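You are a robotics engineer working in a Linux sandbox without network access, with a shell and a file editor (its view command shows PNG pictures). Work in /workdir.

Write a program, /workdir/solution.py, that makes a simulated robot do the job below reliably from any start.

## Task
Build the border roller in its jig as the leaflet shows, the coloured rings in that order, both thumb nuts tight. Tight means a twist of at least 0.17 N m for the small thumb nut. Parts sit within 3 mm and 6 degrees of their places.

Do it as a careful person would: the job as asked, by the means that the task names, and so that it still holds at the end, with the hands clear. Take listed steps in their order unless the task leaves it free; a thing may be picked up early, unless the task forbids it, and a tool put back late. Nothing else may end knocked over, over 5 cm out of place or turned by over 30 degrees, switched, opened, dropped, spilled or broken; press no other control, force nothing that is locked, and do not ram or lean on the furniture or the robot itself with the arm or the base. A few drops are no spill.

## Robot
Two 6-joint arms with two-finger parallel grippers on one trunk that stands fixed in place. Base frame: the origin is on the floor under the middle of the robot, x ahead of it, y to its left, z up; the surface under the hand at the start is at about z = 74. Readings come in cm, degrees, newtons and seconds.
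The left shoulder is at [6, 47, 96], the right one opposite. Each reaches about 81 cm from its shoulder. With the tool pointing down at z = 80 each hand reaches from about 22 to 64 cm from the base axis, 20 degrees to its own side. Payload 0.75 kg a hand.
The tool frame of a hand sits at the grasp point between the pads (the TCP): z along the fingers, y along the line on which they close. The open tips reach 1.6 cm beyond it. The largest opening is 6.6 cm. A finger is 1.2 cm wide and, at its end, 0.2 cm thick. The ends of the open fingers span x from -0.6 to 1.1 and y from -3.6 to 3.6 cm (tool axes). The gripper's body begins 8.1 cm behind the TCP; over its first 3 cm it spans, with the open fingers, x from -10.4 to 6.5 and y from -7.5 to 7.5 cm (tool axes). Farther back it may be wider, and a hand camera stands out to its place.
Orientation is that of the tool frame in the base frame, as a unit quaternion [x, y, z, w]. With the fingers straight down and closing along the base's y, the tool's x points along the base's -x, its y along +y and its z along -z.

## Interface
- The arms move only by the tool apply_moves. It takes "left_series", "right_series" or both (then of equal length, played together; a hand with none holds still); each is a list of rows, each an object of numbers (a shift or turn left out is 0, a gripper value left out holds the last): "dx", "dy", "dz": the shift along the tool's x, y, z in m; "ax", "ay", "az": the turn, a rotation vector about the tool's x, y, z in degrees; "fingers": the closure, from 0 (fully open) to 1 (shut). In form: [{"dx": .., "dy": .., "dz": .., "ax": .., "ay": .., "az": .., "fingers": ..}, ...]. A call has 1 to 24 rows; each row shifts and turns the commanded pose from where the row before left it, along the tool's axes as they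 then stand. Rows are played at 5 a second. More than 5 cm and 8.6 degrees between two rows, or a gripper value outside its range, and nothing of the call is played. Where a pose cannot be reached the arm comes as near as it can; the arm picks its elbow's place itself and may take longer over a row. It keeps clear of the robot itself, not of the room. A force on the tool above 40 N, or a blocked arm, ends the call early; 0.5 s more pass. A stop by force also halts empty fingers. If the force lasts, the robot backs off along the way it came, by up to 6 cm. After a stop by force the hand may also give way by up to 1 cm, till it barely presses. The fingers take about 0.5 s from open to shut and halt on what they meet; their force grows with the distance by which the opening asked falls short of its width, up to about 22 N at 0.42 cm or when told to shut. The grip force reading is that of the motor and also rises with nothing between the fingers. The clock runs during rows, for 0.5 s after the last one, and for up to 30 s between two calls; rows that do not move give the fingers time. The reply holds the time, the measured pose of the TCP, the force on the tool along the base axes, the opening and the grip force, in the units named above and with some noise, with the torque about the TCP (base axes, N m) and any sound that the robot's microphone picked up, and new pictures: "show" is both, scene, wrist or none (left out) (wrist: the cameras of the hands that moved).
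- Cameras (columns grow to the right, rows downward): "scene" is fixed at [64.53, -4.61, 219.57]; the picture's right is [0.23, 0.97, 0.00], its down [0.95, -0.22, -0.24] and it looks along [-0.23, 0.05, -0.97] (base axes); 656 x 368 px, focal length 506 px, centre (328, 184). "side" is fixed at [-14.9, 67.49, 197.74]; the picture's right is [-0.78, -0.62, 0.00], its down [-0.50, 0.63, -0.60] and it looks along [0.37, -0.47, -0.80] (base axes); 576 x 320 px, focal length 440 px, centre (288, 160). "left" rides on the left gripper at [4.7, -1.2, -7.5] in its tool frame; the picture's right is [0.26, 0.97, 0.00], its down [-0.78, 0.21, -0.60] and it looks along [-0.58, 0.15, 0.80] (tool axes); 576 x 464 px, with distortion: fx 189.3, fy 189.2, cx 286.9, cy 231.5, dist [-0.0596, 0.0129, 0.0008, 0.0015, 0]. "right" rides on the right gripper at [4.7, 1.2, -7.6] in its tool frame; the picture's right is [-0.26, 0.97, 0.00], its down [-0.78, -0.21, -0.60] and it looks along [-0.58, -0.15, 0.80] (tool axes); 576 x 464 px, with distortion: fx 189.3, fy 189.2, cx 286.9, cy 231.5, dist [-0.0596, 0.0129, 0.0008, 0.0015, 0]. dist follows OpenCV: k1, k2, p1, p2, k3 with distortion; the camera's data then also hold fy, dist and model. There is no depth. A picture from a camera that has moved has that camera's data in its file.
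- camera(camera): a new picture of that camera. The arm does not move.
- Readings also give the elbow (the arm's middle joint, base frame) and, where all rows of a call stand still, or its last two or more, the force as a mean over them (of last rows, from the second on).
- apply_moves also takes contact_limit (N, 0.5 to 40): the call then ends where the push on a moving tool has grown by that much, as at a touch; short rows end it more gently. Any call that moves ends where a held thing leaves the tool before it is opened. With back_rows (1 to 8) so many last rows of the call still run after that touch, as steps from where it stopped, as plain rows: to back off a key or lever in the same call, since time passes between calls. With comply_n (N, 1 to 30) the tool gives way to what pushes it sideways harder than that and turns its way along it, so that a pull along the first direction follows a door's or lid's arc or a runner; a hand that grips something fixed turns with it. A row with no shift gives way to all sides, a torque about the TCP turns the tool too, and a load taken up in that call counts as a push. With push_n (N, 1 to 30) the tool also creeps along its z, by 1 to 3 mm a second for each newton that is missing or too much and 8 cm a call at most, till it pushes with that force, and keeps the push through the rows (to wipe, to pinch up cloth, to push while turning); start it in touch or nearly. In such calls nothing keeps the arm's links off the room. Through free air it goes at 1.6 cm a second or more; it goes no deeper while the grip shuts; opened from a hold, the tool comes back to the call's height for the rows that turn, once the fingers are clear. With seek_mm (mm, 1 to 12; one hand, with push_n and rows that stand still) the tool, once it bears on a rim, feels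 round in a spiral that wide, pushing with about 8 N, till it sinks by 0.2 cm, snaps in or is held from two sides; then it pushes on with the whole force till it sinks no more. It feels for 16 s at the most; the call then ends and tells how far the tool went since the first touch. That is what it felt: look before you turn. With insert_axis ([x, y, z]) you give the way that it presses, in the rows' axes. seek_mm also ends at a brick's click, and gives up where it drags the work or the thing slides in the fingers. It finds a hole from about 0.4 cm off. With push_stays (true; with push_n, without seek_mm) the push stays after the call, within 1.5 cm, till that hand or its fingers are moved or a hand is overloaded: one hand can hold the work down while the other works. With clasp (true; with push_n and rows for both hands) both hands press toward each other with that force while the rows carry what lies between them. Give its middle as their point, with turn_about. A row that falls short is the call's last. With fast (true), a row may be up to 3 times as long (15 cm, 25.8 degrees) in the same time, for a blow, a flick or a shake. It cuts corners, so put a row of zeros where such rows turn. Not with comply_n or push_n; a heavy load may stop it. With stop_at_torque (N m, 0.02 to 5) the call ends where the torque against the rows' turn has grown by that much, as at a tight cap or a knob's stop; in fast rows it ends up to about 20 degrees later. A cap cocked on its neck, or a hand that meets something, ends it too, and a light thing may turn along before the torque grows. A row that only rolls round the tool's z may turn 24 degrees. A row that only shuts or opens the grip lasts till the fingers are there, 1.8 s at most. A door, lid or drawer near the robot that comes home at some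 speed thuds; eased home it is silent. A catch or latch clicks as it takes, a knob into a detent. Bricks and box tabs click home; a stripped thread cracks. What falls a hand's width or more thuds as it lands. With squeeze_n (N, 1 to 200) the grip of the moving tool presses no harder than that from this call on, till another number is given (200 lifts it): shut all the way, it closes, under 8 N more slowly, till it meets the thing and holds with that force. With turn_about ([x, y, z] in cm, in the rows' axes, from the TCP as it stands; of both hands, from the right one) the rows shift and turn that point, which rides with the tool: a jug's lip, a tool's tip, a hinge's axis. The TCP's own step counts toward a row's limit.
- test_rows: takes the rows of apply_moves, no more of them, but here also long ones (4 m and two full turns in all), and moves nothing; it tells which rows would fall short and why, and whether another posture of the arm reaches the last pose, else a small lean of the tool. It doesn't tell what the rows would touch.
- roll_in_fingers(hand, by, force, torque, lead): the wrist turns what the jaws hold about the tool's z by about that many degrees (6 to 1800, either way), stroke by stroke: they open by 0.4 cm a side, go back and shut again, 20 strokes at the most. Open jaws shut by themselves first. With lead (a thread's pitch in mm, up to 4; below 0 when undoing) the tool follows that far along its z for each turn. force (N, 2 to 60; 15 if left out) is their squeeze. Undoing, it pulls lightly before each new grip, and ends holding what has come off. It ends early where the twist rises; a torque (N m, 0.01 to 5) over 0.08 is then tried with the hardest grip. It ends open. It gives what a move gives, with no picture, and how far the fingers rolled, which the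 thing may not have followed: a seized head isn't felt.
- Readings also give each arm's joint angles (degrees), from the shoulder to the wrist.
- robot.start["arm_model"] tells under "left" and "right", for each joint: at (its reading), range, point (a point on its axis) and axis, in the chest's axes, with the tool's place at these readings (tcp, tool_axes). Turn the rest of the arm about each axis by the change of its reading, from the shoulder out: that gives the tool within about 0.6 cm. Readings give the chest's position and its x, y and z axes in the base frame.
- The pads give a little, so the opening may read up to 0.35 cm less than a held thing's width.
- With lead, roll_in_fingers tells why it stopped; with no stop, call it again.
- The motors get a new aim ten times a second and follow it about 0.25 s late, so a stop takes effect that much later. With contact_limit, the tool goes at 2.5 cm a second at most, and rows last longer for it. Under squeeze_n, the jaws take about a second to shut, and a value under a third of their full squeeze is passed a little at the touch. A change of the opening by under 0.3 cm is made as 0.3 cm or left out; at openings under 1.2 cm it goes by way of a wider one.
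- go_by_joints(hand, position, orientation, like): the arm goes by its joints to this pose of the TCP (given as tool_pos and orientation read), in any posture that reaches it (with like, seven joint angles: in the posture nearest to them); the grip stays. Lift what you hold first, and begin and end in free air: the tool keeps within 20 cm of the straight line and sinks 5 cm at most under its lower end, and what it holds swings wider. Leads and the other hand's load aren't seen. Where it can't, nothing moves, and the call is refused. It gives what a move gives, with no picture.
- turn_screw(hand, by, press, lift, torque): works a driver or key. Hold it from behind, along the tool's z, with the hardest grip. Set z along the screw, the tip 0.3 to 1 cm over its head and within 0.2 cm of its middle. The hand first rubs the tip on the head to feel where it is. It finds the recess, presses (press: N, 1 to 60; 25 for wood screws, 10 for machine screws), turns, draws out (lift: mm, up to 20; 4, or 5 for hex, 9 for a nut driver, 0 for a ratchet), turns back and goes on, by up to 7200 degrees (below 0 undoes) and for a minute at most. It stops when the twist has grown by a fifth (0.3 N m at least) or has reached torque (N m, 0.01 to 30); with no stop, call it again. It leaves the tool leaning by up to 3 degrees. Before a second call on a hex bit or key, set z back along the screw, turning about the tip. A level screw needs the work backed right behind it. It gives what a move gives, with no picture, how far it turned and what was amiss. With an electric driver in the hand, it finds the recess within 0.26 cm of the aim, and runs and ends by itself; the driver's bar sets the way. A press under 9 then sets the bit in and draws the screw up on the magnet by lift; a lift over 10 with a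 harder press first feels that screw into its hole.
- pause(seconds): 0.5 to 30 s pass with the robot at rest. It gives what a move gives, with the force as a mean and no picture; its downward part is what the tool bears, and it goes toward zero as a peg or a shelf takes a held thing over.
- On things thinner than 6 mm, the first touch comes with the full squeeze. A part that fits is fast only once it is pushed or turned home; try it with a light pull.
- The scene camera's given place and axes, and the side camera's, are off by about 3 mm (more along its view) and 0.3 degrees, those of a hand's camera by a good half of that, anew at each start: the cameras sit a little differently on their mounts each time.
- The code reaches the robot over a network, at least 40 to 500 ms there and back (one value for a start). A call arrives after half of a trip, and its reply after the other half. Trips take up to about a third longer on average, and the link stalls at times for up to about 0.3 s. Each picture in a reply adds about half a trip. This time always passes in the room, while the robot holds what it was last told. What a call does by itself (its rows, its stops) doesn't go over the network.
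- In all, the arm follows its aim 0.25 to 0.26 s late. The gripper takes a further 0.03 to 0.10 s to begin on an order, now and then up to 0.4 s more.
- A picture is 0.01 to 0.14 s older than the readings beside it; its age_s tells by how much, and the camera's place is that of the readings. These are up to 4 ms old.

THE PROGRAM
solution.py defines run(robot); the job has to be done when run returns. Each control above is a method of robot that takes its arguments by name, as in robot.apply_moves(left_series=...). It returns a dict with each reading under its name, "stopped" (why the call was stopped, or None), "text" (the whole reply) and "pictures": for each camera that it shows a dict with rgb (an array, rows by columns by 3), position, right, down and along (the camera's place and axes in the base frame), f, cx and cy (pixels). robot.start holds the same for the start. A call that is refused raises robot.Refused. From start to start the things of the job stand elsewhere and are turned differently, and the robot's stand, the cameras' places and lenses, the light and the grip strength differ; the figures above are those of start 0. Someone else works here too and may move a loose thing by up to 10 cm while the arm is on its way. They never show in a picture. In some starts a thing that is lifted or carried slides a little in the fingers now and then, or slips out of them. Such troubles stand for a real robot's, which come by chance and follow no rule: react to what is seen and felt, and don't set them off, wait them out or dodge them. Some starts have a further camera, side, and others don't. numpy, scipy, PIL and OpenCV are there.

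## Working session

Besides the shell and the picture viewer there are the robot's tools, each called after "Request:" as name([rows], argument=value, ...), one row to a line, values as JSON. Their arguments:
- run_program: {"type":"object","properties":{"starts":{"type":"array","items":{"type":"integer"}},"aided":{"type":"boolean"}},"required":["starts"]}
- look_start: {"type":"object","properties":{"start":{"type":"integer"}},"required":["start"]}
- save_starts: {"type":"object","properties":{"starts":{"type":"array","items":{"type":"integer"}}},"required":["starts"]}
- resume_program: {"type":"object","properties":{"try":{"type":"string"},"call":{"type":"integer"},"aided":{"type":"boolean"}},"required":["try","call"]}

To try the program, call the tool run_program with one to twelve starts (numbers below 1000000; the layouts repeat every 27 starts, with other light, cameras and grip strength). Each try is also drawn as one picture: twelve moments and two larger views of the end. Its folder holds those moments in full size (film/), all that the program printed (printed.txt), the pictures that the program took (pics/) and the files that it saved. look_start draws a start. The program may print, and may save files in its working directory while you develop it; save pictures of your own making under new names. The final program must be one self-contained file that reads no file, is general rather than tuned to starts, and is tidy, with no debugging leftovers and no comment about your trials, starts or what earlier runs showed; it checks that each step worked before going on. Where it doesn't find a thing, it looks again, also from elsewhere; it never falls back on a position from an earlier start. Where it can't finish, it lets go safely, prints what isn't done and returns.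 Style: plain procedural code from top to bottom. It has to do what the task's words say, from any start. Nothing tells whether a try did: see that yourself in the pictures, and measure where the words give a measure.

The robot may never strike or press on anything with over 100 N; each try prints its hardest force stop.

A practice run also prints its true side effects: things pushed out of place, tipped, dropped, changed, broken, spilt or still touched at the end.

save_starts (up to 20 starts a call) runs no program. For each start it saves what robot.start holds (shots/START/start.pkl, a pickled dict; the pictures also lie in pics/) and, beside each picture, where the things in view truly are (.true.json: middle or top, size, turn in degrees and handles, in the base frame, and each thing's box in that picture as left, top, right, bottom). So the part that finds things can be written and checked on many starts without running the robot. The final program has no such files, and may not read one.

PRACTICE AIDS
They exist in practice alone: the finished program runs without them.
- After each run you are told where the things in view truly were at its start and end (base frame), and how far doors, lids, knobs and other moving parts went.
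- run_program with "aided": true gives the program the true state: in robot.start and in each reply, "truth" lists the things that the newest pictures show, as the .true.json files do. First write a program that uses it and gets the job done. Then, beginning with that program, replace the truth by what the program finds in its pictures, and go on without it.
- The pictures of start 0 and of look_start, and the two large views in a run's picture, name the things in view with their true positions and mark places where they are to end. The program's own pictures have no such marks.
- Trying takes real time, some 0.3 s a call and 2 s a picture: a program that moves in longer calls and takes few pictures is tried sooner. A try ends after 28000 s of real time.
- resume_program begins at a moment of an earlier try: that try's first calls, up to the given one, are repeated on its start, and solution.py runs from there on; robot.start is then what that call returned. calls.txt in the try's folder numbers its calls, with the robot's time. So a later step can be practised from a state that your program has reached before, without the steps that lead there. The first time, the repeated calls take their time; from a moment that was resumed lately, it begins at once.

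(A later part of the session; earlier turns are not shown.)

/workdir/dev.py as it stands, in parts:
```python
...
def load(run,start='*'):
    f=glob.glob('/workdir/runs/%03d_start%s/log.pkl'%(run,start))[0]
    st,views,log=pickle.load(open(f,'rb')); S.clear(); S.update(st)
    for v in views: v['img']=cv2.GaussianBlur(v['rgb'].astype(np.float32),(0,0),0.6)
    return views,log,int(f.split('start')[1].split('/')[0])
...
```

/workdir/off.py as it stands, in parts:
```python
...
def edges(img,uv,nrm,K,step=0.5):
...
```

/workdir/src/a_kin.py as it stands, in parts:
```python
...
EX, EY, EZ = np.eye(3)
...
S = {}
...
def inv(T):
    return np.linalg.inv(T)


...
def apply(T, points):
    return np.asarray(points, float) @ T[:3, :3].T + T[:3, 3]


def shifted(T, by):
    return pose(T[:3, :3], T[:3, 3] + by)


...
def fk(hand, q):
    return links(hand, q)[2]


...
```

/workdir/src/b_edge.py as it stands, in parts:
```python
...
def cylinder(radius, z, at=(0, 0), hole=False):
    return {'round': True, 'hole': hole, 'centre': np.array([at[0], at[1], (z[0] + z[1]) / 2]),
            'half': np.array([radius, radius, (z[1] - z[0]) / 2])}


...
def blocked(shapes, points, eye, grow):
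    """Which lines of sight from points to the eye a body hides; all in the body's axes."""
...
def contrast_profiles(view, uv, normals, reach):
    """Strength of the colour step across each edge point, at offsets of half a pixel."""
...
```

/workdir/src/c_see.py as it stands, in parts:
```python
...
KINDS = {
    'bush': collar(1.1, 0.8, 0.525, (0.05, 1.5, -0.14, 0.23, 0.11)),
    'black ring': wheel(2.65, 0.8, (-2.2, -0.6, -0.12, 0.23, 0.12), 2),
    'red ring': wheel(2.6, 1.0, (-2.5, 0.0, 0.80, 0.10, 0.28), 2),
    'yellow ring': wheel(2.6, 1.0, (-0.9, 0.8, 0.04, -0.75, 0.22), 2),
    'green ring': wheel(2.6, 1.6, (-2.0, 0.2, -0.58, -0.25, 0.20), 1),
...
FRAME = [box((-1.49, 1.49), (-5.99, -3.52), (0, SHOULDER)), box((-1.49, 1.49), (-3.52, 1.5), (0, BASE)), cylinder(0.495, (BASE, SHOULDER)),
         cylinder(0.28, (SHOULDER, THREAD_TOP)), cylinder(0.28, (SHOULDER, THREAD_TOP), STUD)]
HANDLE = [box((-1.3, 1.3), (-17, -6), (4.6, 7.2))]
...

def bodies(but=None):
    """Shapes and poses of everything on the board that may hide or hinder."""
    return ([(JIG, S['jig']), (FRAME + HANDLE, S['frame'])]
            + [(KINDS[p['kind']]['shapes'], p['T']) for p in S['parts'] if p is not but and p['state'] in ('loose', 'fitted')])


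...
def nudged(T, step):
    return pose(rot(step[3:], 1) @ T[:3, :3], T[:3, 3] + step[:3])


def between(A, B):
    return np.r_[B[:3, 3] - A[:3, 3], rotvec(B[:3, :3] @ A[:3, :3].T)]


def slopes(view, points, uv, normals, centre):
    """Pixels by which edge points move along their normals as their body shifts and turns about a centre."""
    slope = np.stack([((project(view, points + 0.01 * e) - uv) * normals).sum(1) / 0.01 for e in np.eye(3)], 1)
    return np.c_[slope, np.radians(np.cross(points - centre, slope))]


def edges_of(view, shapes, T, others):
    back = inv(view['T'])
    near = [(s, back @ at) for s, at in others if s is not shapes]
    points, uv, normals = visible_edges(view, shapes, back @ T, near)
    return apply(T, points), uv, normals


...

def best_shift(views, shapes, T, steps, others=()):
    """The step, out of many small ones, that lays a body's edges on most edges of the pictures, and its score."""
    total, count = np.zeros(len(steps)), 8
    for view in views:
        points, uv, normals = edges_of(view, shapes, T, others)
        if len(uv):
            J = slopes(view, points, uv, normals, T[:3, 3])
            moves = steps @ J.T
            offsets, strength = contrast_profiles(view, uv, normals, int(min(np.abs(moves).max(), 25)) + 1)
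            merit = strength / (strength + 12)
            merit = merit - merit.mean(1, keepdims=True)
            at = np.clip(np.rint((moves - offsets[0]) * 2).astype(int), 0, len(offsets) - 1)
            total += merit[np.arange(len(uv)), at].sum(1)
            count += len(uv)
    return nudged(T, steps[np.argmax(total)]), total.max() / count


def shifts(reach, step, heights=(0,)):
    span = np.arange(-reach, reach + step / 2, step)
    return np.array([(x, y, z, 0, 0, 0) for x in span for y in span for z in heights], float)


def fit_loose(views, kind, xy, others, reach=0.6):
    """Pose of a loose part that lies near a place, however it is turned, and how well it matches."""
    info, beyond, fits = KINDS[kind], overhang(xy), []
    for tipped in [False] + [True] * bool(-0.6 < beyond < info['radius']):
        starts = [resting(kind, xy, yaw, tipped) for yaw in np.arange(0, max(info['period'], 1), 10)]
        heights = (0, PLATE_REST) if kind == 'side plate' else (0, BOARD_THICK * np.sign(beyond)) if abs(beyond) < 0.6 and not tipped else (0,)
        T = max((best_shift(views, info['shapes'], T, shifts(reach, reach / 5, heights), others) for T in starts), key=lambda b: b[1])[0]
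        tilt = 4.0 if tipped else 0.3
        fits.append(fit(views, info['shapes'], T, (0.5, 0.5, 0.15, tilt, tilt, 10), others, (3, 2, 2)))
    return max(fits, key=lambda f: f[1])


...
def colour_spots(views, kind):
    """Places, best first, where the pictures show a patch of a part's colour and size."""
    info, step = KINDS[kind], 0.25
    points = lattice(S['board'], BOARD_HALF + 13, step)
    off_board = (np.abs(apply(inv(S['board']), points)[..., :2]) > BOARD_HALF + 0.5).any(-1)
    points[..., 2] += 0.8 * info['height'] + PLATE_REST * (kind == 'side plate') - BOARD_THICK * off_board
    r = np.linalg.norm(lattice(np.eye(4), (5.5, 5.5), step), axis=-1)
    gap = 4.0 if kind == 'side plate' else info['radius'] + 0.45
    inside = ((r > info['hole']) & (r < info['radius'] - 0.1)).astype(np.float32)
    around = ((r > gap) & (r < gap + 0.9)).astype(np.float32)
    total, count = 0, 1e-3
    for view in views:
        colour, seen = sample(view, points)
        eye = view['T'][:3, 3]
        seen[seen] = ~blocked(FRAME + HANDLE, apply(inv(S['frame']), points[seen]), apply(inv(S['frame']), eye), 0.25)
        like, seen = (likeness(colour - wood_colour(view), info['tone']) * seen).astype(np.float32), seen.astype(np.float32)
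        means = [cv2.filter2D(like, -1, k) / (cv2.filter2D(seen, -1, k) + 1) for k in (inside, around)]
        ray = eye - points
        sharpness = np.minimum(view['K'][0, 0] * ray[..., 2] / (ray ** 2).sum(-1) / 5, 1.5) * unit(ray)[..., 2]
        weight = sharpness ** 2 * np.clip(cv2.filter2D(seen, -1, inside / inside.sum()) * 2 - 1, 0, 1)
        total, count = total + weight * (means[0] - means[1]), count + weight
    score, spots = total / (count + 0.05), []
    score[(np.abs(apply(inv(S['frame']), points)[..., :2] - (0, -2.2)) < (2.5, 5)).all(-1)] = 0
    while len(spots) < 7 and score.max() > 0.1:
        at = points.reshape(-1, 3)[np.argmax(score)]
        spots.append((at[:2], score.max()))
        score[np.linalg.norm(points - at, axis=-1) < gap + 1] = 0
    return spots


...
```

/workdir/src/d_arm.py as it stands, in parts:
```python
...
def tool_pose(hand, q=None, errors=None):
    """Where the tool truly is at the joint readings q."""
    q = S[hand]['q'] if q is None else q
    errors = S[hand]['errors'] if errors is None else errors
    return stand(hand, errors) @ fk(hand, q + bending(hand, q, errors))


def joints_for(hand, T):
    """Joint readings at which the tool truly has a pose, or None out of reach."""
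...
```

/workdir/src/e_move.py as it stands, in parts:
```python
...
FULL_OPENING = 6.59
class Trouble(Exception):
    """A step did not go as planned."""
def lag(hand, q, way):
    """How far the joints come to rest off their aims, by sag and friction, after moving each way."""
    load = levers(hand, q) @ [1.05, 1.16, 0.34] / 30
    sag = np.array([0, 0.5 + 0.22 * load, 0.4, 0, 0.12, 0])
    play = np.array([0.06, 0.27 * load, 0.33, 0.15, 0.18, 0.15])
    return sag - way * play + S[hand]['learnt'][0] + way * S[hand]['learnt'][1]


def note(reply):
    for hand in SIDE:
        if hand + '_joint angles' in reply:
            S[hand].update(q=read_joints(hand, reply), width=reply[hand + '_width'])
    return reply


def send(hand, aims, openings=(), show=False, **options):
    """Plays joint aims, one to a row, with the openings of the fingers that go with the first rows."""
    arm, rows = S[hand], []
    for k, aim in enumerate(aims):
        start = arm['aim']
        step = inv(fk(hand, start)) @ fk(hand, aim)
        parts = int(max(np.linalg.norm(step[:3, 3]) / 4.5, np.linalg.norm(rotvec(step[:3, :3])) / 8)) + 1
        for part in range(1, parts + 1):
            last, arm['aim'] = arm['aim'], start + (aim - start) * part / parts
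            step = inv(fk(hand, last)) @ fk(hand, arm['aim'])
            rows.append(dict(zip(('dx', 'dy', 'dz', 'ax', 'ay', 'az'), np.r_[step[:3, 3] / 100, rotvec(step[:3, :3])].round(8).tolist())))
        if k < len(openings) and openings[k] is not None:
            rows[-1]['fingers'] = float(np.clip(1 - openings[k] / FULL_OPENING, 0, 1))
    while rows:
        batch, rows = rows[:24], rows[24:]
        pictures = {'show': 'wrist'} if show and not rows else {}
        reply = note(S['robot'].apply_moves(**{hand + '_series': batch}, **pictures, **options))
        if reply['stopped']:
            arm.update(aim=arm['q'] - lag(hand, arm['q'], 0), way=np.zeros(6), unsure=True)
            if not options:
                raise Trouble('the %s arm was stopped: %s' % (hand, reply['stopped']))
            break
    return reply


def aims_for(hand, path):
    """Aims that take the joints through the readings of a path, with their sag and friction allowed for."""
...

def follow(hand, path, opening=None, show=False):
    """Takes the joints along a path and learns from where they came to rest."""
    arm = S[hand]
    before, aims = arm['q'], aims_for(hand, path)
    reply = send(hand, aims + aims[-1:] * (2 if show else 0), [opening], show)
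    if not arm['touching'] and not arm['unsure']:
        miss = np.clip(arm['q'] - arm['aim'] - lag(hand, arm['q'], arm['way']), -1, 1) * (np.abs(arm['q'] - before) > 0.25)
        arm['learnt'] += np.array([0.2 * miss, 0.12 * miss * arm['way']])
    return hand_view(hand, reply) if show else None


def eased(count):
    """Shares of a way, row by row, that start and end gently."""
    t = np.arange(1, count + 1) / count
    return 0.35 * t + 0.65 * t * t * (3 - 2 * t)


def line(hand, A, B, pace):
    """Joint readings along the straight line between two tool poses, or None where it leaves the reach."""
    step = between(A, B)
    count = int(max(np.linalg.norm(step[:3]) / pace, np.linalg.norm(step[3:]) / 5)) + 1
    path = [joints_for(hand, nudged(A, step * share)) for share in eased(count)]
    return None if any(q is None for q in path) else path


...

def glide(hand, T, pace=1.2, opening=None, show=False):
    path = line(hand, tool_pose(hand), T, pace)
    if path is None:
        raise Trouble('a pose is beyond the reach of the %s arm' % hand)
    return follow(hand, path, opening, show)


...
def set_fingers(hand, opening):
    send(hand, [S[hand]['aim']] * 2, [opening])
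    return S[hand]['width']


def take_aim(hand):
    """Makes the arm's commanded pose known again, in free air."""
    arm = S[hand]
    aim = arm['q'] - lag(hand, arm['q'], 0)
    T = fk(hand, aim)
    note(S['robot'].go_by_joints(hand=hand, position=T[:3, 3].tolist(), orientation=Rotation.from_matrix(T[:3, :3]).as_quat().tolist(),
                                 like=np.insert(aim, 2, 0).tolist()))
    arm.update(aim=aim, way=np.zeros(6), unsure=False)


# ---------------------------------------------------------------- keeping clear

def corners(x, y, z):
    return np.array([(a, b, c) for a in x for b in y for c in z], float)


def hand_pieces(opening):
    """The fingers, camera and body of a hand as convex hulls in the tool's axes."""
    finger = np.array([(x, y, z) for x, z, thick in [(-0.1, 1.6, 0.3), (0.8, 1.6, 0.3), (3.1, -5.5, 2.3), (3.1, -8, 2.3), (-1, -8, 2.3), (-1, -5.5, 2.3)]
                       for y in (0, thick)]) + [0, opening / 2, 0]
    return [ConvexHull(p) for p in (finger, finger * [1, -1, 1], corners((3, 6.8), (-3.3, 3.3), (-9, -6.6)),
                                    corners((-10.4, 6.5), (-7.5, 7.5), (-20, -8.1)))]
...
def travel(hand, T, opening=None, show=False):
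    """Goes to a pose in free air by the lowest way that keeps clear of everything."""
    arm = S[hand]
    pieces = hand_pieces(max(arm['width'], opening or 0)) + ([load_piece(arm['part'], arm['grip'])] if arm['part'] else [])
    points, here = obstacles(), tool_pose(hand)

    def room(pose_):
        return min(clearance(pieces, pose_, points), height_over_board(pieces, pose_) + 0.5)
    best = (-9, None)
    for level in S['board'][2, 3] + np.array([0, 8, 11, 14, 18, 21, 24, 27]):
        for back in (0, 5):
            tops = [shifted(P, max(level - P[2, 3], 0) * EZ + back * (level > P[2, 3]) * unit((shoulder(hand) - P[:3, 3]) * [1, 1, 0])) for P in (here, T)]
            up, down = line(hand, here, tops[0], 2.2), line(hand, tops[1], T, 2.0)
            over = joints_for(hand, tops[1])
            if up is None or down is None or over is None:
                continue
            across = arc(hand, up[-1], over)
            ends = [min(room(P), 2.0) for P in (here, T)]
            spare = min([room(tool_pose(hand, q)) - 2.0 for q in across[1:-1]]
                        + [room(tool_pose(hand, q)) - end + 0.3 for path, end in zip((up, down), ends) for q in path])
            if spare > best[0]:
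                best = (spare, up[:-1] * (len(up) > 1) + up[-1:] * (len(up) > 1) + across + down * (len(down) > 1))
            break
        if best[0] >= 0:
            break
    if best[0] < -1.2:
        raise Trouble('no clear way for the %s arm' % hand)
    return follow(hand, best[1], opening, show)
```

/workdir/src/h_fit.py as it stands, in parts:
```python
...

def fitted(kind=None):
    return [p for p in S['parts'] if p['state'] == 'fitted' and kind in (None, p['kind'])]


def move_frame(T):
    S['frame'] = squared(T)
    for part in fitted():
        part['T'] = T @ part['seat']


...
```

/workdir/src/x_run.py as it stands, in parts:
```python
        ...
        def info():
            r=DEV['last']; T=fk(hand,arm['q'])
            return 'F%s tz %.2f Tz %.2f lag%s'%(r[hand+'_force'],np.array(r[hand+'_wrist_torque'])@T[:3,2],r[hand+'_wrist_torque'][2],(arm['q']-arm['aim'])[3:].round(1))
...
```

```bash
cd /workdir; cut -c1-200 runs/023_start6/printed.txt
```

```text
c [49.5  -1.45 86.91] [ 0.21 -4.7  12.11  1.  ] az 46.31781751356721 50.924839258426246
0 2.27 [ 0.12 -0.12 -0.03 -0.3 ] F[-5.5, -8.4, 2.1] tz 0.05 Tz 0.05 lag[0.1 0.1 0.1] [49.4, -1.5, 87.6] -51.0 [-0.08 -0.02 -0.19]
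1 2.27 [ 0.04 -0.13 -0.24 -0.36] F[-6.0, -9.6, 1.3] tz 0.13 Tz 0.06 lag[ 0.2 -0.3  0.2] [49.5, -1.5, 87.6] -141.0 [-0.07 -0.02 -0.15]
2 2.27 [ 0.04 -0.12 -0.19 -0.28] F[-5.3, -8.2, 0.9] tz 0.03 Tz 0.12 lag[ 0.3 -0.  -0. ] [49.5, -1.5, 87.6] 129.0 [-0.06  0.02 -0.09]
3 2.27 [ 0.04 -0.11 -0.12  0.04] F[-5.0, -8.6, 1.3] tz -0.03 Tz 0.10 lag[-0.1 -0.6  0.1] [49.4, -1.5, 87.5] 39.0 [-0.03  0.03  0.01]
4 2.27 [ 0.07 -0.13  0.06 -0.35] F[-4.7, -8.6, 0.9] tz 0.04 Tz 0.09 lag[ 0.2 -0.3  0.1] [49.5, -1.5, 87.5] -50.0 [-0.06 -0.02 -0.01]
5 2.26 [ 0.03 -0.13 -0.08 -0.32] F[-5.1, -7.9, 0.6] tz 0.08 Tz 0.10 lag[ 0.  -0.3  0.2] [49.5, -1.5, 87.5] -139.0 [ 0.05 -0.04  0.06]
6 2.26 [-0.04 -0.09 -0.02 -0.32] F[-6.8, -9.0, 1.0] tz 0.07 Tz 0.09 lag[-0.2 -0.5  0.5] [49.5, -1.5, 87.5] 132.0 [-0.09 -0.09  0.  ]
7 2.25 [ 0.06 -0.14 -0.05 -0.3 ] F[-5.5, -8.8, 0.0] tz 0.04 Tz 0.08 lag[ 0.2 -0.4 -0. ] [49.5, -1.5, 87.4] 42.0 [-0.01 -0.09  0.15]
8 2.25 [ 0.09 -0.14  0.24 -0.17] F[-4.5, -7.9, 0.2] tz 0.03 Tz 0.06 lag[ 0.  -0.6  0.1] [49.5, -1.5, 87.4] -47.0 [-0.1   0.02  0.22]
9 2.24 [ 0.09 -0.13  0.16 -0.48] F[-4.4, -6.1, -0.1] tz 0.01 Tz 0.07 lag[ 0.2 -0.1  0. ] [49.5, -1.5, 87.4] -137.0 [ 0.01 -0.11  0.21]
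10 2.25 [ 0.08 -0.12  0.15 -0.15] F[-3.8, -6.0, 1.4] tz -0.06 Tz 0.12 lag[-0.  -0.5  0.1] [49.5, -1.5, 87.4] 133.0 [-0.1   0.01  0.09]
11 2.24 [-0.02 -0.14  0.03 -0.33] F[-4.5, -7.5, 0.1] tz 0.01 Tz 0.10 lag[ 0.  -0.4  0.2] [49.5, -1.5, 87.3] 43.0 [-0.06 -0.07  0.16]
12 2.24 [ 0.02 -0.17  0.2  -0.2 ] F[-4.4, -8.5, 0.9] tz -0.02 Tz 0.10 lag[-0.2 -0.8  0.3] [49.5, -1.5, 87.3] -46.0 [ 0.06 -0.06  0.25]
13 2.24 [ 0.05 -0.15  0.17 -0.47] F[-5.1, -8.5, 0.2] tz 0.02 Tz 0.08 lag[-0.1 -0.5  0.4] [49.5, -1.5, 87.3] -136.0 [-0.04 -0.01  0.27]
14 2.24 [ 0.12 -0.14  0.22 -0.13] F[-5.0, -7.5, 1.2] tz -0.07 Tz 0.12 lag[-0.1 -0.8 -0. ] [49.5, -1.5, 87.3] 134.0 [-0.08  0.03  0.34]
15 2.24 [ 0.   -0.16  0.26 -0.39] F[-6.0, -7.8, -0.2] tz 0.02 Tz 0.08 lag[-0.5 -0.9  0.7] [49.5, -1.5, 87.2] 45.0 [-0.05 -0.06  0.4 ]
16 2.24 [ 0.06 -0.16  0.41 -0.21] F[-4.0, -8.1, 0.1] tz -0.05 Tz 0.10 lag[-0.4 -1.   0.5] [49.5, -1.5, 87.2] -45.0 [-0.05 -0.07  0.36]
17 2.24 [ 0.11 -0.15  0.32 -0.57] F[-4.5, -6.4, 1.4] tz -0.02 Tz 0.10 lag[-0.3 -0.7  0.6] [49.5, -1.5, 87.2] -135.0 [-0.07 -0.05  0.33]
18 2.24 [ 0.03 -0.15  0.27 -0.19] F[-4.8, -7.5, 0.1] tz 0.02 Tz 0.05 lag[-0.5 -1.4  0.7] [49.5, -1.5, 87.2] 135.0 [-0.03  0.    0.4 ]
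19 2.24 [ 0.1  -0.14  0.32 -0.47] F[-5.2, -8.1, 0.9] tz 0.02 Tz 0.12 lag[-0.4 -0.8  0.5] [49.5, -1.5, 87.1] 45.0 [0.   0.   0.32]
20 2.24 [ 0.07 -0.15  0.34 -0.27] F[-5.3, -7.4, 0.1] tz -0.03 Tz 0.09 lag[-0.4 -1.   0.4] [49.5, -1.5, 87.1] -45.0 [ 0.03 -0.01  0.32]
21 2.24 [ 0.06 -0.14  0.25 -0.31] F[-5.8, -8.6, 0.4] tz -0.09 Tz 0.13 lag[-0.3 -1.1  0.5] [49.5, -1.5, 87.1] -135.0 [0.   0.01 0.2 ]
22 2.24 [ 0.13 -0.13  0.14 -0.76] F[-5.3, -8.1, 1.7] tz 0.03 Tz 0.12 lag[-0.3 -0.6  0.7] [49.5, -1.5, 87.1] 135.0 [-0.1   0.07  0.2 ]
23 2.23 [ 0.14 -0.13  0.12 -0.67] F[-6.0, -9.8, 1.8] tz 0.01 Tz 0.16 lag[-0.5 -0.7  0.7] [49.5, -1.5, 87.0] 45.0 [0.03 0.01 0.14]
24 2.24 [ 0.14 -0.14  0.21  0.47] F[-5.5, -8.6, 2.2] tz -0.22 Tz 0.43 lag[-0.4 -0.9 -0.6] [49.5, -1.5, 87.0] 25.0 [-0.09 -0.02  0.15]
25 2.26 [ 0.14 -0.13  0.14  0.17] F[-4.2, -8.3, 0.1] tz -0.13 Tz 0.40 lag[-0.6 -0.9 -0.1] [49.5, -1.5, 87.0] 24.0 [-0.08 -0.09  0.18]
26 2.26 [ 0.12 -0.14  0.22  0.52] F[-4.8, -7.3, 1.0] tz -0.20 Tz 0.44 lag[-0.6 -1.  -0.5] [49.5, -1.5, 87.0] 23.0 [-0.07 -0.02  0.26]
27 2.25 [ 0.18 -0.09  0.3   0.55] F[-4.3, -8.5, 1.0] tz -0.26 Tz 0.49 lag[-1.  -1.1 -0.2] [49.5, -1.5, 87.0] 22.0 [-0.02 -0.04  0.23]
```

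```bash
cd /workdir && cat > t27.py <<'EOF'
exec(open('dev.py').read())
V,log,s=load(23)
for v in V[::2]:
    a=v['S']['right']; d=between(fk('right',a['aim']),fk('right',a['q']))
    print(v['n'],'aim',a['aim'],'q-aim',a['q']-a['aim'],'d',d)
for n,name,kw,r in log[9:14]:
    print(n,name,len(kw.get('right_series',[])),r['clock'],r['stopped'],[l for l in r['text'].split('\n') if not l.startswith(('left_', 'right_', 'chest', 'left j', 'right j','clock','truth'))])
EOF
python t27.py | cut -c1-230; ls -la --time-style=full-iso runs/023_start6 runs/023_start6/pics | head -24
```

```text
63 aim [ 35.32  45.23  58.78  40.47  55.95 -66.46] q-aim [ 0.21  0.37  1.12 -0.19 -0.36 -0.14] d [-0.42 -0.13 -1.13 -0.9   0.76  0.13]
71 aim [ 35.28  45.19  58.7   40.57  55.96 -66.51] q-aim [ 0.29  0.25  1.36 -0.24 -0.66 -0.28] d [-0.45 -0.1  -1.14 -0.92  0.53  0.15]
79 aim [ 35.25  45.25  58.6   40.56  56.01 -66.38] q-aim [ 0.26  0.23  1.4  -0.18 -0.54 -0.19] d [-0.48 -0.13 -1.14 -0.92  0.72  0.1 ]
87 aim [ 35.27  45.33  58.48  40.49  56.08 -66.28] q-aim [ 0.21 -0.06  1.91 -0.06 -0.78 -0.41] d [-0.51 -0.22 -1.12 -0.88  0.65  0.04]
95 aim [ 35.27  45.39  58.27  40.62  56.08 -66.53] q-aim [ 0.3  -0.14  1.95 -0.23 -0.8  -0.18] d [-0.57 -0.18 -1.09 -0.99  0.66 -0.  ]
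103 aim [ 35.25  45.62  58.12  40.73  56.08 -66.62] q-aim [ 0.28 -0.21  2.07 -0.19 -0.75 -0.29] d [-0.6  -0.22 -1.08 -1.    0.69  0.07]
111 aim [ 35.24  45.79  57.88  40.71  56.11 -66.54] q-aim [ 0.12 -0.38  2.31  0.06 -0.93 -0.65] d [-0.5  -0.32 -0.99 -0.78  0.51  0.01]
119 aim [ 35.26  45.79  57.7   40.64  56.19 -66.46] q-aim [ 0.39 -0.53  2.36 -0.63 -0.9  -0.13] d [-0.66 -0.26 -0.99 -1.28  0.41  0.08]
127 aim [ 35.23  45.86  57.69  40.76  56.15 -66.52] q-aim [ 0.23 -0.61  2.69 -0.23 -0.94 -0.37] d [-0.66 -0.37 -1.04 -1.1   0.65 -0.03]
135 aim [ 35.24  46.06  57.35  40.67  56.25 -66.44] q-aim [ 0.3  -0.66  2.62 -0.41 -0.84 -0.26] d [-0.7  -0.34 -0.97 -1.2   0.59  0.07]
143 aim [ 35.24  46.27  57.32  40.72  56.14 -66.46] q-aim [ 0.3  -0.74  2.69 -0.52 -0.96 -0.22] d [-0.67 -0.37 -0.94 -1.24  0.47 -0.01]
151 aim [ 35.2   46.48  57.28  40.88  56.18 -66.65] q-aim [ 0.31 -0.76  2.76 -0.06 -0.85 -0.64] d [-0.78 -0.29 -0.9  -0.95  0.58  0.26]
159 aim [ 35.19  46.54  57.36  40.91  56.02 -66.71] q-aim [ 0.33 -0.83  2.87 -0.38 -0.83 -0.29] d [-0.8  -0.36 -0.94 -1.23  0.67  0.12]
167 aim [ 35.17  46.54  57.18  40.97  56.07 -66.76] q-aim [ 0.38 -1.08  3.34 -0.45 -1.24 -0.13] d [-0.83 -0.4  -0.95 -1.29  0.62 -0.19]
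63 apply_moves 19 188.7 None []
64 apply_moves 2 189.9 None []
65 apply_moves 17 193.9 None []
66 apply_moves 2 194.9 None []
67 apply_moves 19 199.3 None []
runs/023_start6:
total 23864
drwxr-xr-x  4 agent agent     4096 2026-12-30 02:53:52.273566754 +0000 .
drwxr-xr-x 24 agent agent     4096 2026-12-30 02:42:49.789538812 +0000 ..
-rw-r--r--  1 agent agent     3962 1970-01-01 00:00:00.000000000 +0000 calls.txt
drwxr-xr-x  2 agent agent     4096 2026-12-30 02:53:52.261566754 +0000 film
-rw-r--r--  1 agent agent  1064821 1970-01-01 00:00:00.000000000 +0000 film.png
-rw-r--r--  1 agent agent 23276735 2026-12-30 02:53:35.685566055 +0000 log.pkl
drwxr-xr-x  2 agent agent     4096 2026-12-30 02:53:35.642265235 +0000 pics
-rw-r--r--  1 agent agent     3828 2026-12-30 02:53:35.661566054 +0000 printed.txt
-rw-r--r--  1 agent agent    66362 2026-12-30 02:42:49.797073861 +0000 solution.py

runs/023_start6/pics:
total 9816
drwxr-xr-x 2 agent agent   4096 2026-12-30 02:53:35.642265235 +0000 .
drwxr-xr-x 4 agent agent   4096 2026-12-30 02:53:52.273566754 +0000 ..
-rw-r--r-- 1 agent agent    272 1970-01-01 00:00:00.000000000 +0000 072_right.json
-rw-r--r-- 1 agent agent 336968 1970-01-01 00:00:00.000000000 +0000 072_right.png
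-rw-r--r-- 1 agent agent    273 1970-01-01 00:00:00.000000000 +0000 083_right.json
-rw-r--r-- 1 agent agent 340928 1970-01-01 00:00:00.000000000 +0000 083_right.png
-rw-r--r-- 1 agent agent    273 1970-01-01 00:00:00.000000000 +0000 088_right.json
-rw-r--r-- 1 agent agent 340050 1970-01-01 00:00:00.000000000 +0000 088_right.png
-rw-r--r-- 1 agent agent    269 1970-01-01 00:00:00.000000000 +0000 093_right.json
-rw-r--r-- 1 agent agent 336742 1970-01-01 00:00:00.000000000 +0000 093_right.png
```

```bash
cd /workdir && for r in 014 017 019 020 021 022 023; do d=$(ls -d runs/${r}_*); echo $d $(( $(stat -c %Y $d/log.pkl) - $(stat -c %Y $d/solution.py) ))s calls $(wc -l < $d/calls.txt) $(tail -1 $d/calls.txt); done; nproc; ps aux --sort=-%cpu | head -5 | cut -c1-150
```

```text
runs/014_start6 355s calls 189 189 346.2 s apply_moves
runs/017_start6 1194s calls 788 788 1161.0 s apply_moves
runs/019_start6 229s calls 207 207 404.6 s apply_moves
runs/020_start6 389s calls 196 196 441.5 s apply_moves
runs/021_start6 173s calls 49 49 148.0 s apply_moves
runs/022_start6 225s calls 58 58 178.2 s apply_moves
runs/023_start6 646s calls 171 171 480.9 s apply_moves
2
USER       PID %CPU %MEM    VSZ   RSS TTY      STAT START   TIME COMMAND
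root         1  0.3  0.3  65292 13168 ?        S<Ll 00:04   0:35 /process_api --firecracker-init --addr 0.0.0.0:2024 --max-ws-buffer-size 32768 --bloc
root      3946  0.1  0.0      0     0 ?        I    02:53   0:00 [kdamond.0]
root      3690  0.0  0.0      0     0 ?        R    02:27   0:00 [kworker/1:1-events]
```

```bash
cd /workdir && cp -r src src_old1 && python - <<'EOF'
def sub(f, pairs):
    s=open(f).read()
    for a,b in pairs:
        assert s.count(a)==1,(f,a,s.count(a))
        s=s.replace(a,b)
    open(f,'w').write(s)

sub('src/c_see.py',[
('''def best_shift(views, shapes, T, steps, others=()):
    """The step, out of many small ones, that lays a body's edges on most edges of the pictures, and its score."""
    total, count = np.zeros(len(steps)), 8
    for view in views:
        points, uv, normals = edges_of(view, shapes, T, others)
        if len(uv):
            J = slopes(view, points, uv, normals, T[:3, 3])
            moves = steps @ J.T
            offsets, strength = contrast_profiles(view, uv, normals, int(min(np.abs(moves).max(), 25)) + 1)
            merit = strength / (strength + 12)
            merit = merit - merit.mean(1, keepdims=True)
            at = np.clip(np.rint((moves - offsets[0]) * 2).astype(int), 0, len(offsets) - 1)
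            total += merit[np.arange(len(uv)), at].sum(1)
            count += len(uv)
    return nudged(T, steps[np.argmax(total)]), total.max() / count
''','''def shift_scores(view, shapes, T, steps, others):
    """How many of a body's edge points each of many small steps lays on edges of a picture, and out of how many."""
    points, uv, normals = edges_of(view, shapes, T, others)
    if not len(uv):
        return np.zeros(len(steps)), 0
    moves = steps @ slopes(view, points, uv, normals, T[:3, 3]).T
    offsets, strength = contrast_profiles(view, uv, normals, int(np.clip(np.abs(moves).max(), 4, 25)) + 1)
    merit = strength / (strength + 12)
    merit = merit - merit.mean(1, keepdims=True)
    at = np.clip(np.rint((moves - offsets[0]) * 2).astype(int), 0, len(offsets) - 1)
    return merit[np.arange(len(uv)), at].sum(1), len(uv)


def best_shift(views, shapes, starts, steps, others=()):
    """The pose, out of some starts and many small steps from each, that lays a body best on the pictures' edges."""
    best = (-1.0, None)
    for T in starts:
        total, count = map(sum, zip(*[shift_scores(view, shapes, T, steps, others) for view in views]))
        best = max(best, (total.max() / (count + 8), nudged(T, steps[np.argmax(total)])), key=lambda b: b[0])
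    return best[1]
'''),
('''        T = max((best_shift(views, info['shapes'], T, shifts(reach, reach / 5, heights), others) for T in starts), key=lambda b: b[1])[0]
''','''        T = best_shift(views, info['shapes'], starts, shifts(reach, 0.1, heights), others)
'''),
('''        eye = view['T'][:3, 3]
        seen[seen] = ~blocked(FRAME + HANDLE, apply(inv(S['frame']), points[seen]), apply(inv(S['frame']), eye), 0.25)
''','''        eye = view['T'][:3, 3]
        stack = [cylinder(2.7, (0, max(p['seat'][2, 3] for p in fitted()) + 1))] if fitted('core') else []
        seen[seen] = ~blocked(FRAME + HANDLE + stack, apply(inv(S['frame']), points[seen]), apply(inv(S['frame']), eye), 0.25)
'''),
('''def bodies(but=None):''','''def fitted(kind=None):
    return [p for p in S['parts'] if p['state'] == 'fitted' and kind in (None, p['kind'])]


def loose(kind=None):
    return [p for p in S['parts'] if p['state'] == 'loose' and kind in (None, p['kind'])]


def bodies(but=None):'''),
('''for p in S['parts'] if p is not but and p['state'] in ('loose', 'fitted')])''','''for p in loose() + fitted() if p is not but])'''),
])

sub('src/e_move.py',[
('''def send(hand, aims, openings=(), show=False, **options):
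    """Plays joint aims, one to a row, with the openings of the fingers that go with the first rows."""
    arm, rows = S[hand], []
    for k, aim in enumerate(aims):
''','''def take_aim(hand):
    """Sets the arm's commanded pose to where it rests, which makes that pose known and ends any push."""
    arm = S[hand]
    arm.update(aim=arm['q'] - lag(hand, arm['q'], 0), way=np.zeros(6))
    T = fk(hand, arm['aim'])
    try:
        note(S['robot'].go_by_joints(hand=hand, position=T[:3, 3].tolist(), orientation=Rotation.from_matrix(T[:3, :3]).as_quat().tolist(),
                                     like=np.insert(arm['aim'], 2, 0).tolist()))
    except S['robot'].Refused:
        arm['aim'] = arm['q']


def holds(hand, kind):
    return -0.55 < S[hand]['width'] - KINDS[kind]['width'] < 0.35


def send(hand, aims, opening=None, show=False, **options):
    """Plays joint aims, one to a row; the fingers get their new opening with the first."""
    arm, rows = S[hand], []
    for aim in aims:
'''),
('''        if k < len(openings) and openings[k] is not None:
            rows[-1]['fingers'] = float(np.clip(1 - openings[k] / FULL_OPENING, 0, 1))
''','''    if opening is not None:
        rows[0]['fingers'] = float(np.clip(1 - opening / FULL_OPENING, 0, 1))
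        arm['shut'] = opening == 0
'''),
('''        if reply['stopped']:
            arm.update(aim=arm['q'] - lag(hand, arm['q'], 0), way=np.zeros(6), unsure=True)
            if not options:
                raise Trouble('the %s arm was stopped: %s' % (hand, reply['stopped']))
            break
    return reply
''','''        if reply['stopped'] or options:
            take_aim(hand)
        if arm['part'] and not holds(hand, arm['part']['kind']):
            raise Trouble('the %s has slipped in the %s hand' % (arm['part']['kind'], hand))
        if reply['stopped'] and not options:
            raise Trouble('the %s arm was stopped: %s' % (hand, reply['stopped']))
    return reply
'''),
('''def follow(hand, path, opening=None, show=False):
    """Takes the joints along a path and learns from where they came to rest."""
    arm = S[hand]
    before, aims = arm['q'], aims_for(hand, path)
    reply = send(hand, aims + aims[-1:] * (2 if show else 0), [opening], show)
    if not arm['touching'] and not arm['unsure']:
        miss = np.clip(arm['q'] - arm['aim'] - lag(hand, arm['q'], arm['way']), -1, 1) * (np.abs(arm['q'] - before) > 0.25)
''','''def follow(hand, path, opening=None, show=False):
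    """Takes the joints along a path and learns from where they came to rest."""
    arm = S[hand]
    if any(q is None for q in path):
        raise Trouble('a pose is beyond the reach of the %s arm' % hand)
    moved, aims = np.abs(np.array(path) - arm['q']).max(0) > 0.25, aims_for(hand, path)
    reply = send(hand, aims + aims[-1:] * (2 if show else 0), opening, show)
    if not arm['touching']:
        miss = np.clip(arm['q'] - arm['aim'] - lag(hand, arm['q'], arm['way']), -1, 1) * moved
'''),
('''    """Joint readings along the straight line between two tool poses, or None where it leaves the reach."""''',
 '''    """Joint readings along the straight line between two tool poses, None where it leaves the reach."""'''),
('''    path = [joints_for(hand, nudged(A, step * share)) for share in eased(count)]
    return None if any(q is None for q in path) else path
''','''    return [joints_for(hand, nudged(A, step * share)) for share in eased(count)]
'''),
('''def glide(hand, T, pace=1.2, opening=None, show=False):
    path = line(hand, tool_pose(hand), T, pace)
    if path is None:
        raise Trouble('a pose is beyond the reach of the %s arm' % hand)
    return follow(hand, path, opening, show)
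''','''def glide(hand, T, pace=1.2, show=False):
    return follow(hand, line(hand, tool_pose(hand), T, pace), show=show)


def lift(hand, height, pace=1.2, show=False):
    return glide(hand, shifted(tool_pose(hand), height * EZ), pace, show)
'''),
('''    send(hand, [S[hand]['aim']] * 2, [opening])
    return S[hand]['width']


def take_aim(hand):
    """Makes the arm's commanded pose known again, in free air."""
    arm = S[hand]
    aim = arm['q'] - lag(hand, arm['q'], 0)
    T = fk(hand, aim)
    note(S['robot'].go_by_joints(hand=hand, position=T[:3, 3].tolist(), orientation=Rotation.from_matrix(T[:3, :3]).as_quat().tolist(),
                                 like=np.insert(aim, 2, 0).tolist()))
    arm.update(aim=aim, way=np.zeros(6), unsure=False)
''','''    send(hand, [S[hand]['aim']] * 2, opening)
'''),
('''    best = (-9, None)
    for level in S['board'][2, 3] + np.array([0, 8, 11, 14, 18, 21, 24, 27]):
        for back in (0, 5):
''','''    best = (-9, None)
    near = np.linalg.norm((T - here)[:2, 3]) < 5
    for level in S['board'][2, 3] + np.array([0] * int(near) + [8] * (not loose('core')) + [13, 16, 19, 21, 24, 27]):
        for back in (0, 5):
'''),
('''            over = joints_for(hand, tops[1])
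            if up is None or down is None or over is None:
''','''            over = joints_for(hand, tops[1])
            if any(q is None for q in up + down + [over]):
'''),
('''up[:-1] * (len(up) > 1) + up[-1:] * (len(up) > 1) + across''','''up * (len(up) > 1) + across'''),
])
EOF
grep -n "best_shift" src/*.py | cut -c1-120; cat t14.py
```

```text
src/c_see.py:142:def best_shift(views, shapes, starts, steps, others=()):
src/c_see.py:162:        T = best_shift(views, info['shapes'], starts, shifts(reach, 0.1, heights), others)
src/h_fit.py:59:        move_core(max(turns_, key=lambda T: best_shift([view], KINDS['core']['shapes'], S['frame'] @ T, 
src/i_stack.py:174:    T, score = best_shift([view], KINDS[kind]['shapes'], part['T'], shifts(0.0, 0.1, np.arange(-1, 1,
exec(open('dev.py').read())
# offline planning check on all layouts using the truth
def setup(s):
    tr=truth(s); b=[t for t in tr if 'board' in t['name']][0]['centre']
    S.clear(); S.update(board=pose(p=[b[0],b[1],74.9]),parts=[]); S['frame']=S['board']@FRAME_IN_JIG
    for h in SIDE: S[h]={'errors':np.zeros(21),'part':None}
    for t in tr:
        k=[k for k in KINDS if all(w in t['name'] for w in k.split())]
        if not k: continue
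        k=k[0]; T=resting(k,t['centre'][:2],t['yaw']+90*(k=='side plate'),t['tilt']>3)
        if k=='side plate': T[2,3]+=PLATE_REST
        S['parts'].append(dict(kind=k,T=T,state='loose'))
ORDER=['bush','core','black ring','red ring','yellow ring','green ring','yellow ring','red ring','black ring','end disc','bush','side plate','nut','nut']
ZS=[.5,1.3,1.8,2.6,3.6,4.6,6.2,7.2,8.2,9.0,9.8,10.7,11.3,11.3]
if __name__=='__main__':
 for s in map(int,sys.argv[1:]):
    setup(s); o=[]; t0=time.time(); yaw=0
    for i,(k,z) in enumerate(zip(ORDER,ZS)):
        seat=S['frame']@pose(rot(EZ,yaw if 2<=i<=9 else 0),(0,{11:-2.375,13:-4.75}.get(i,0),z))
        parts=[p for p in S['parts'] if p['kind']==k and p['state']=='loose']
        m,part,hand,G=plan_fitting(parts,seat); txt=''
        if m<0.45:
            op=[(m-0.4*(1+(p['T']@g)[2,2]),p,h,g) for p in parts for h in SIDE for m,g in grasps(h,p,(0,15,30,42))]
            if not op: o.append(k[:3]+' UNREACH'); parts[0]['state']='gone'; continue
            m1,part,hand,G=max(op,key=lambda o:o[0]); part['T']=free_spot(hand,part,G); txt='%s%.1f>'%(hand[0],m1)
            m,p2,hand,G=plan_fitting([part],seat)
            if p2 is None: o.append(k[:3]+txt+'FAIL'); part['state']='gone'; continue
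        part['T']=best_turn(hand,part,G,seat)[1]; part['state']='fitted'
        if i==1: yaw=np.degrees(np.arctan2(part['T'][1,0],part['T'][0,0]))
        o.append('%s %s%s%.1f'%(k[:3],txt,hand[0].upper(),m))
    print(s,int(time.time()-t0),'s',', '.join(o))
```

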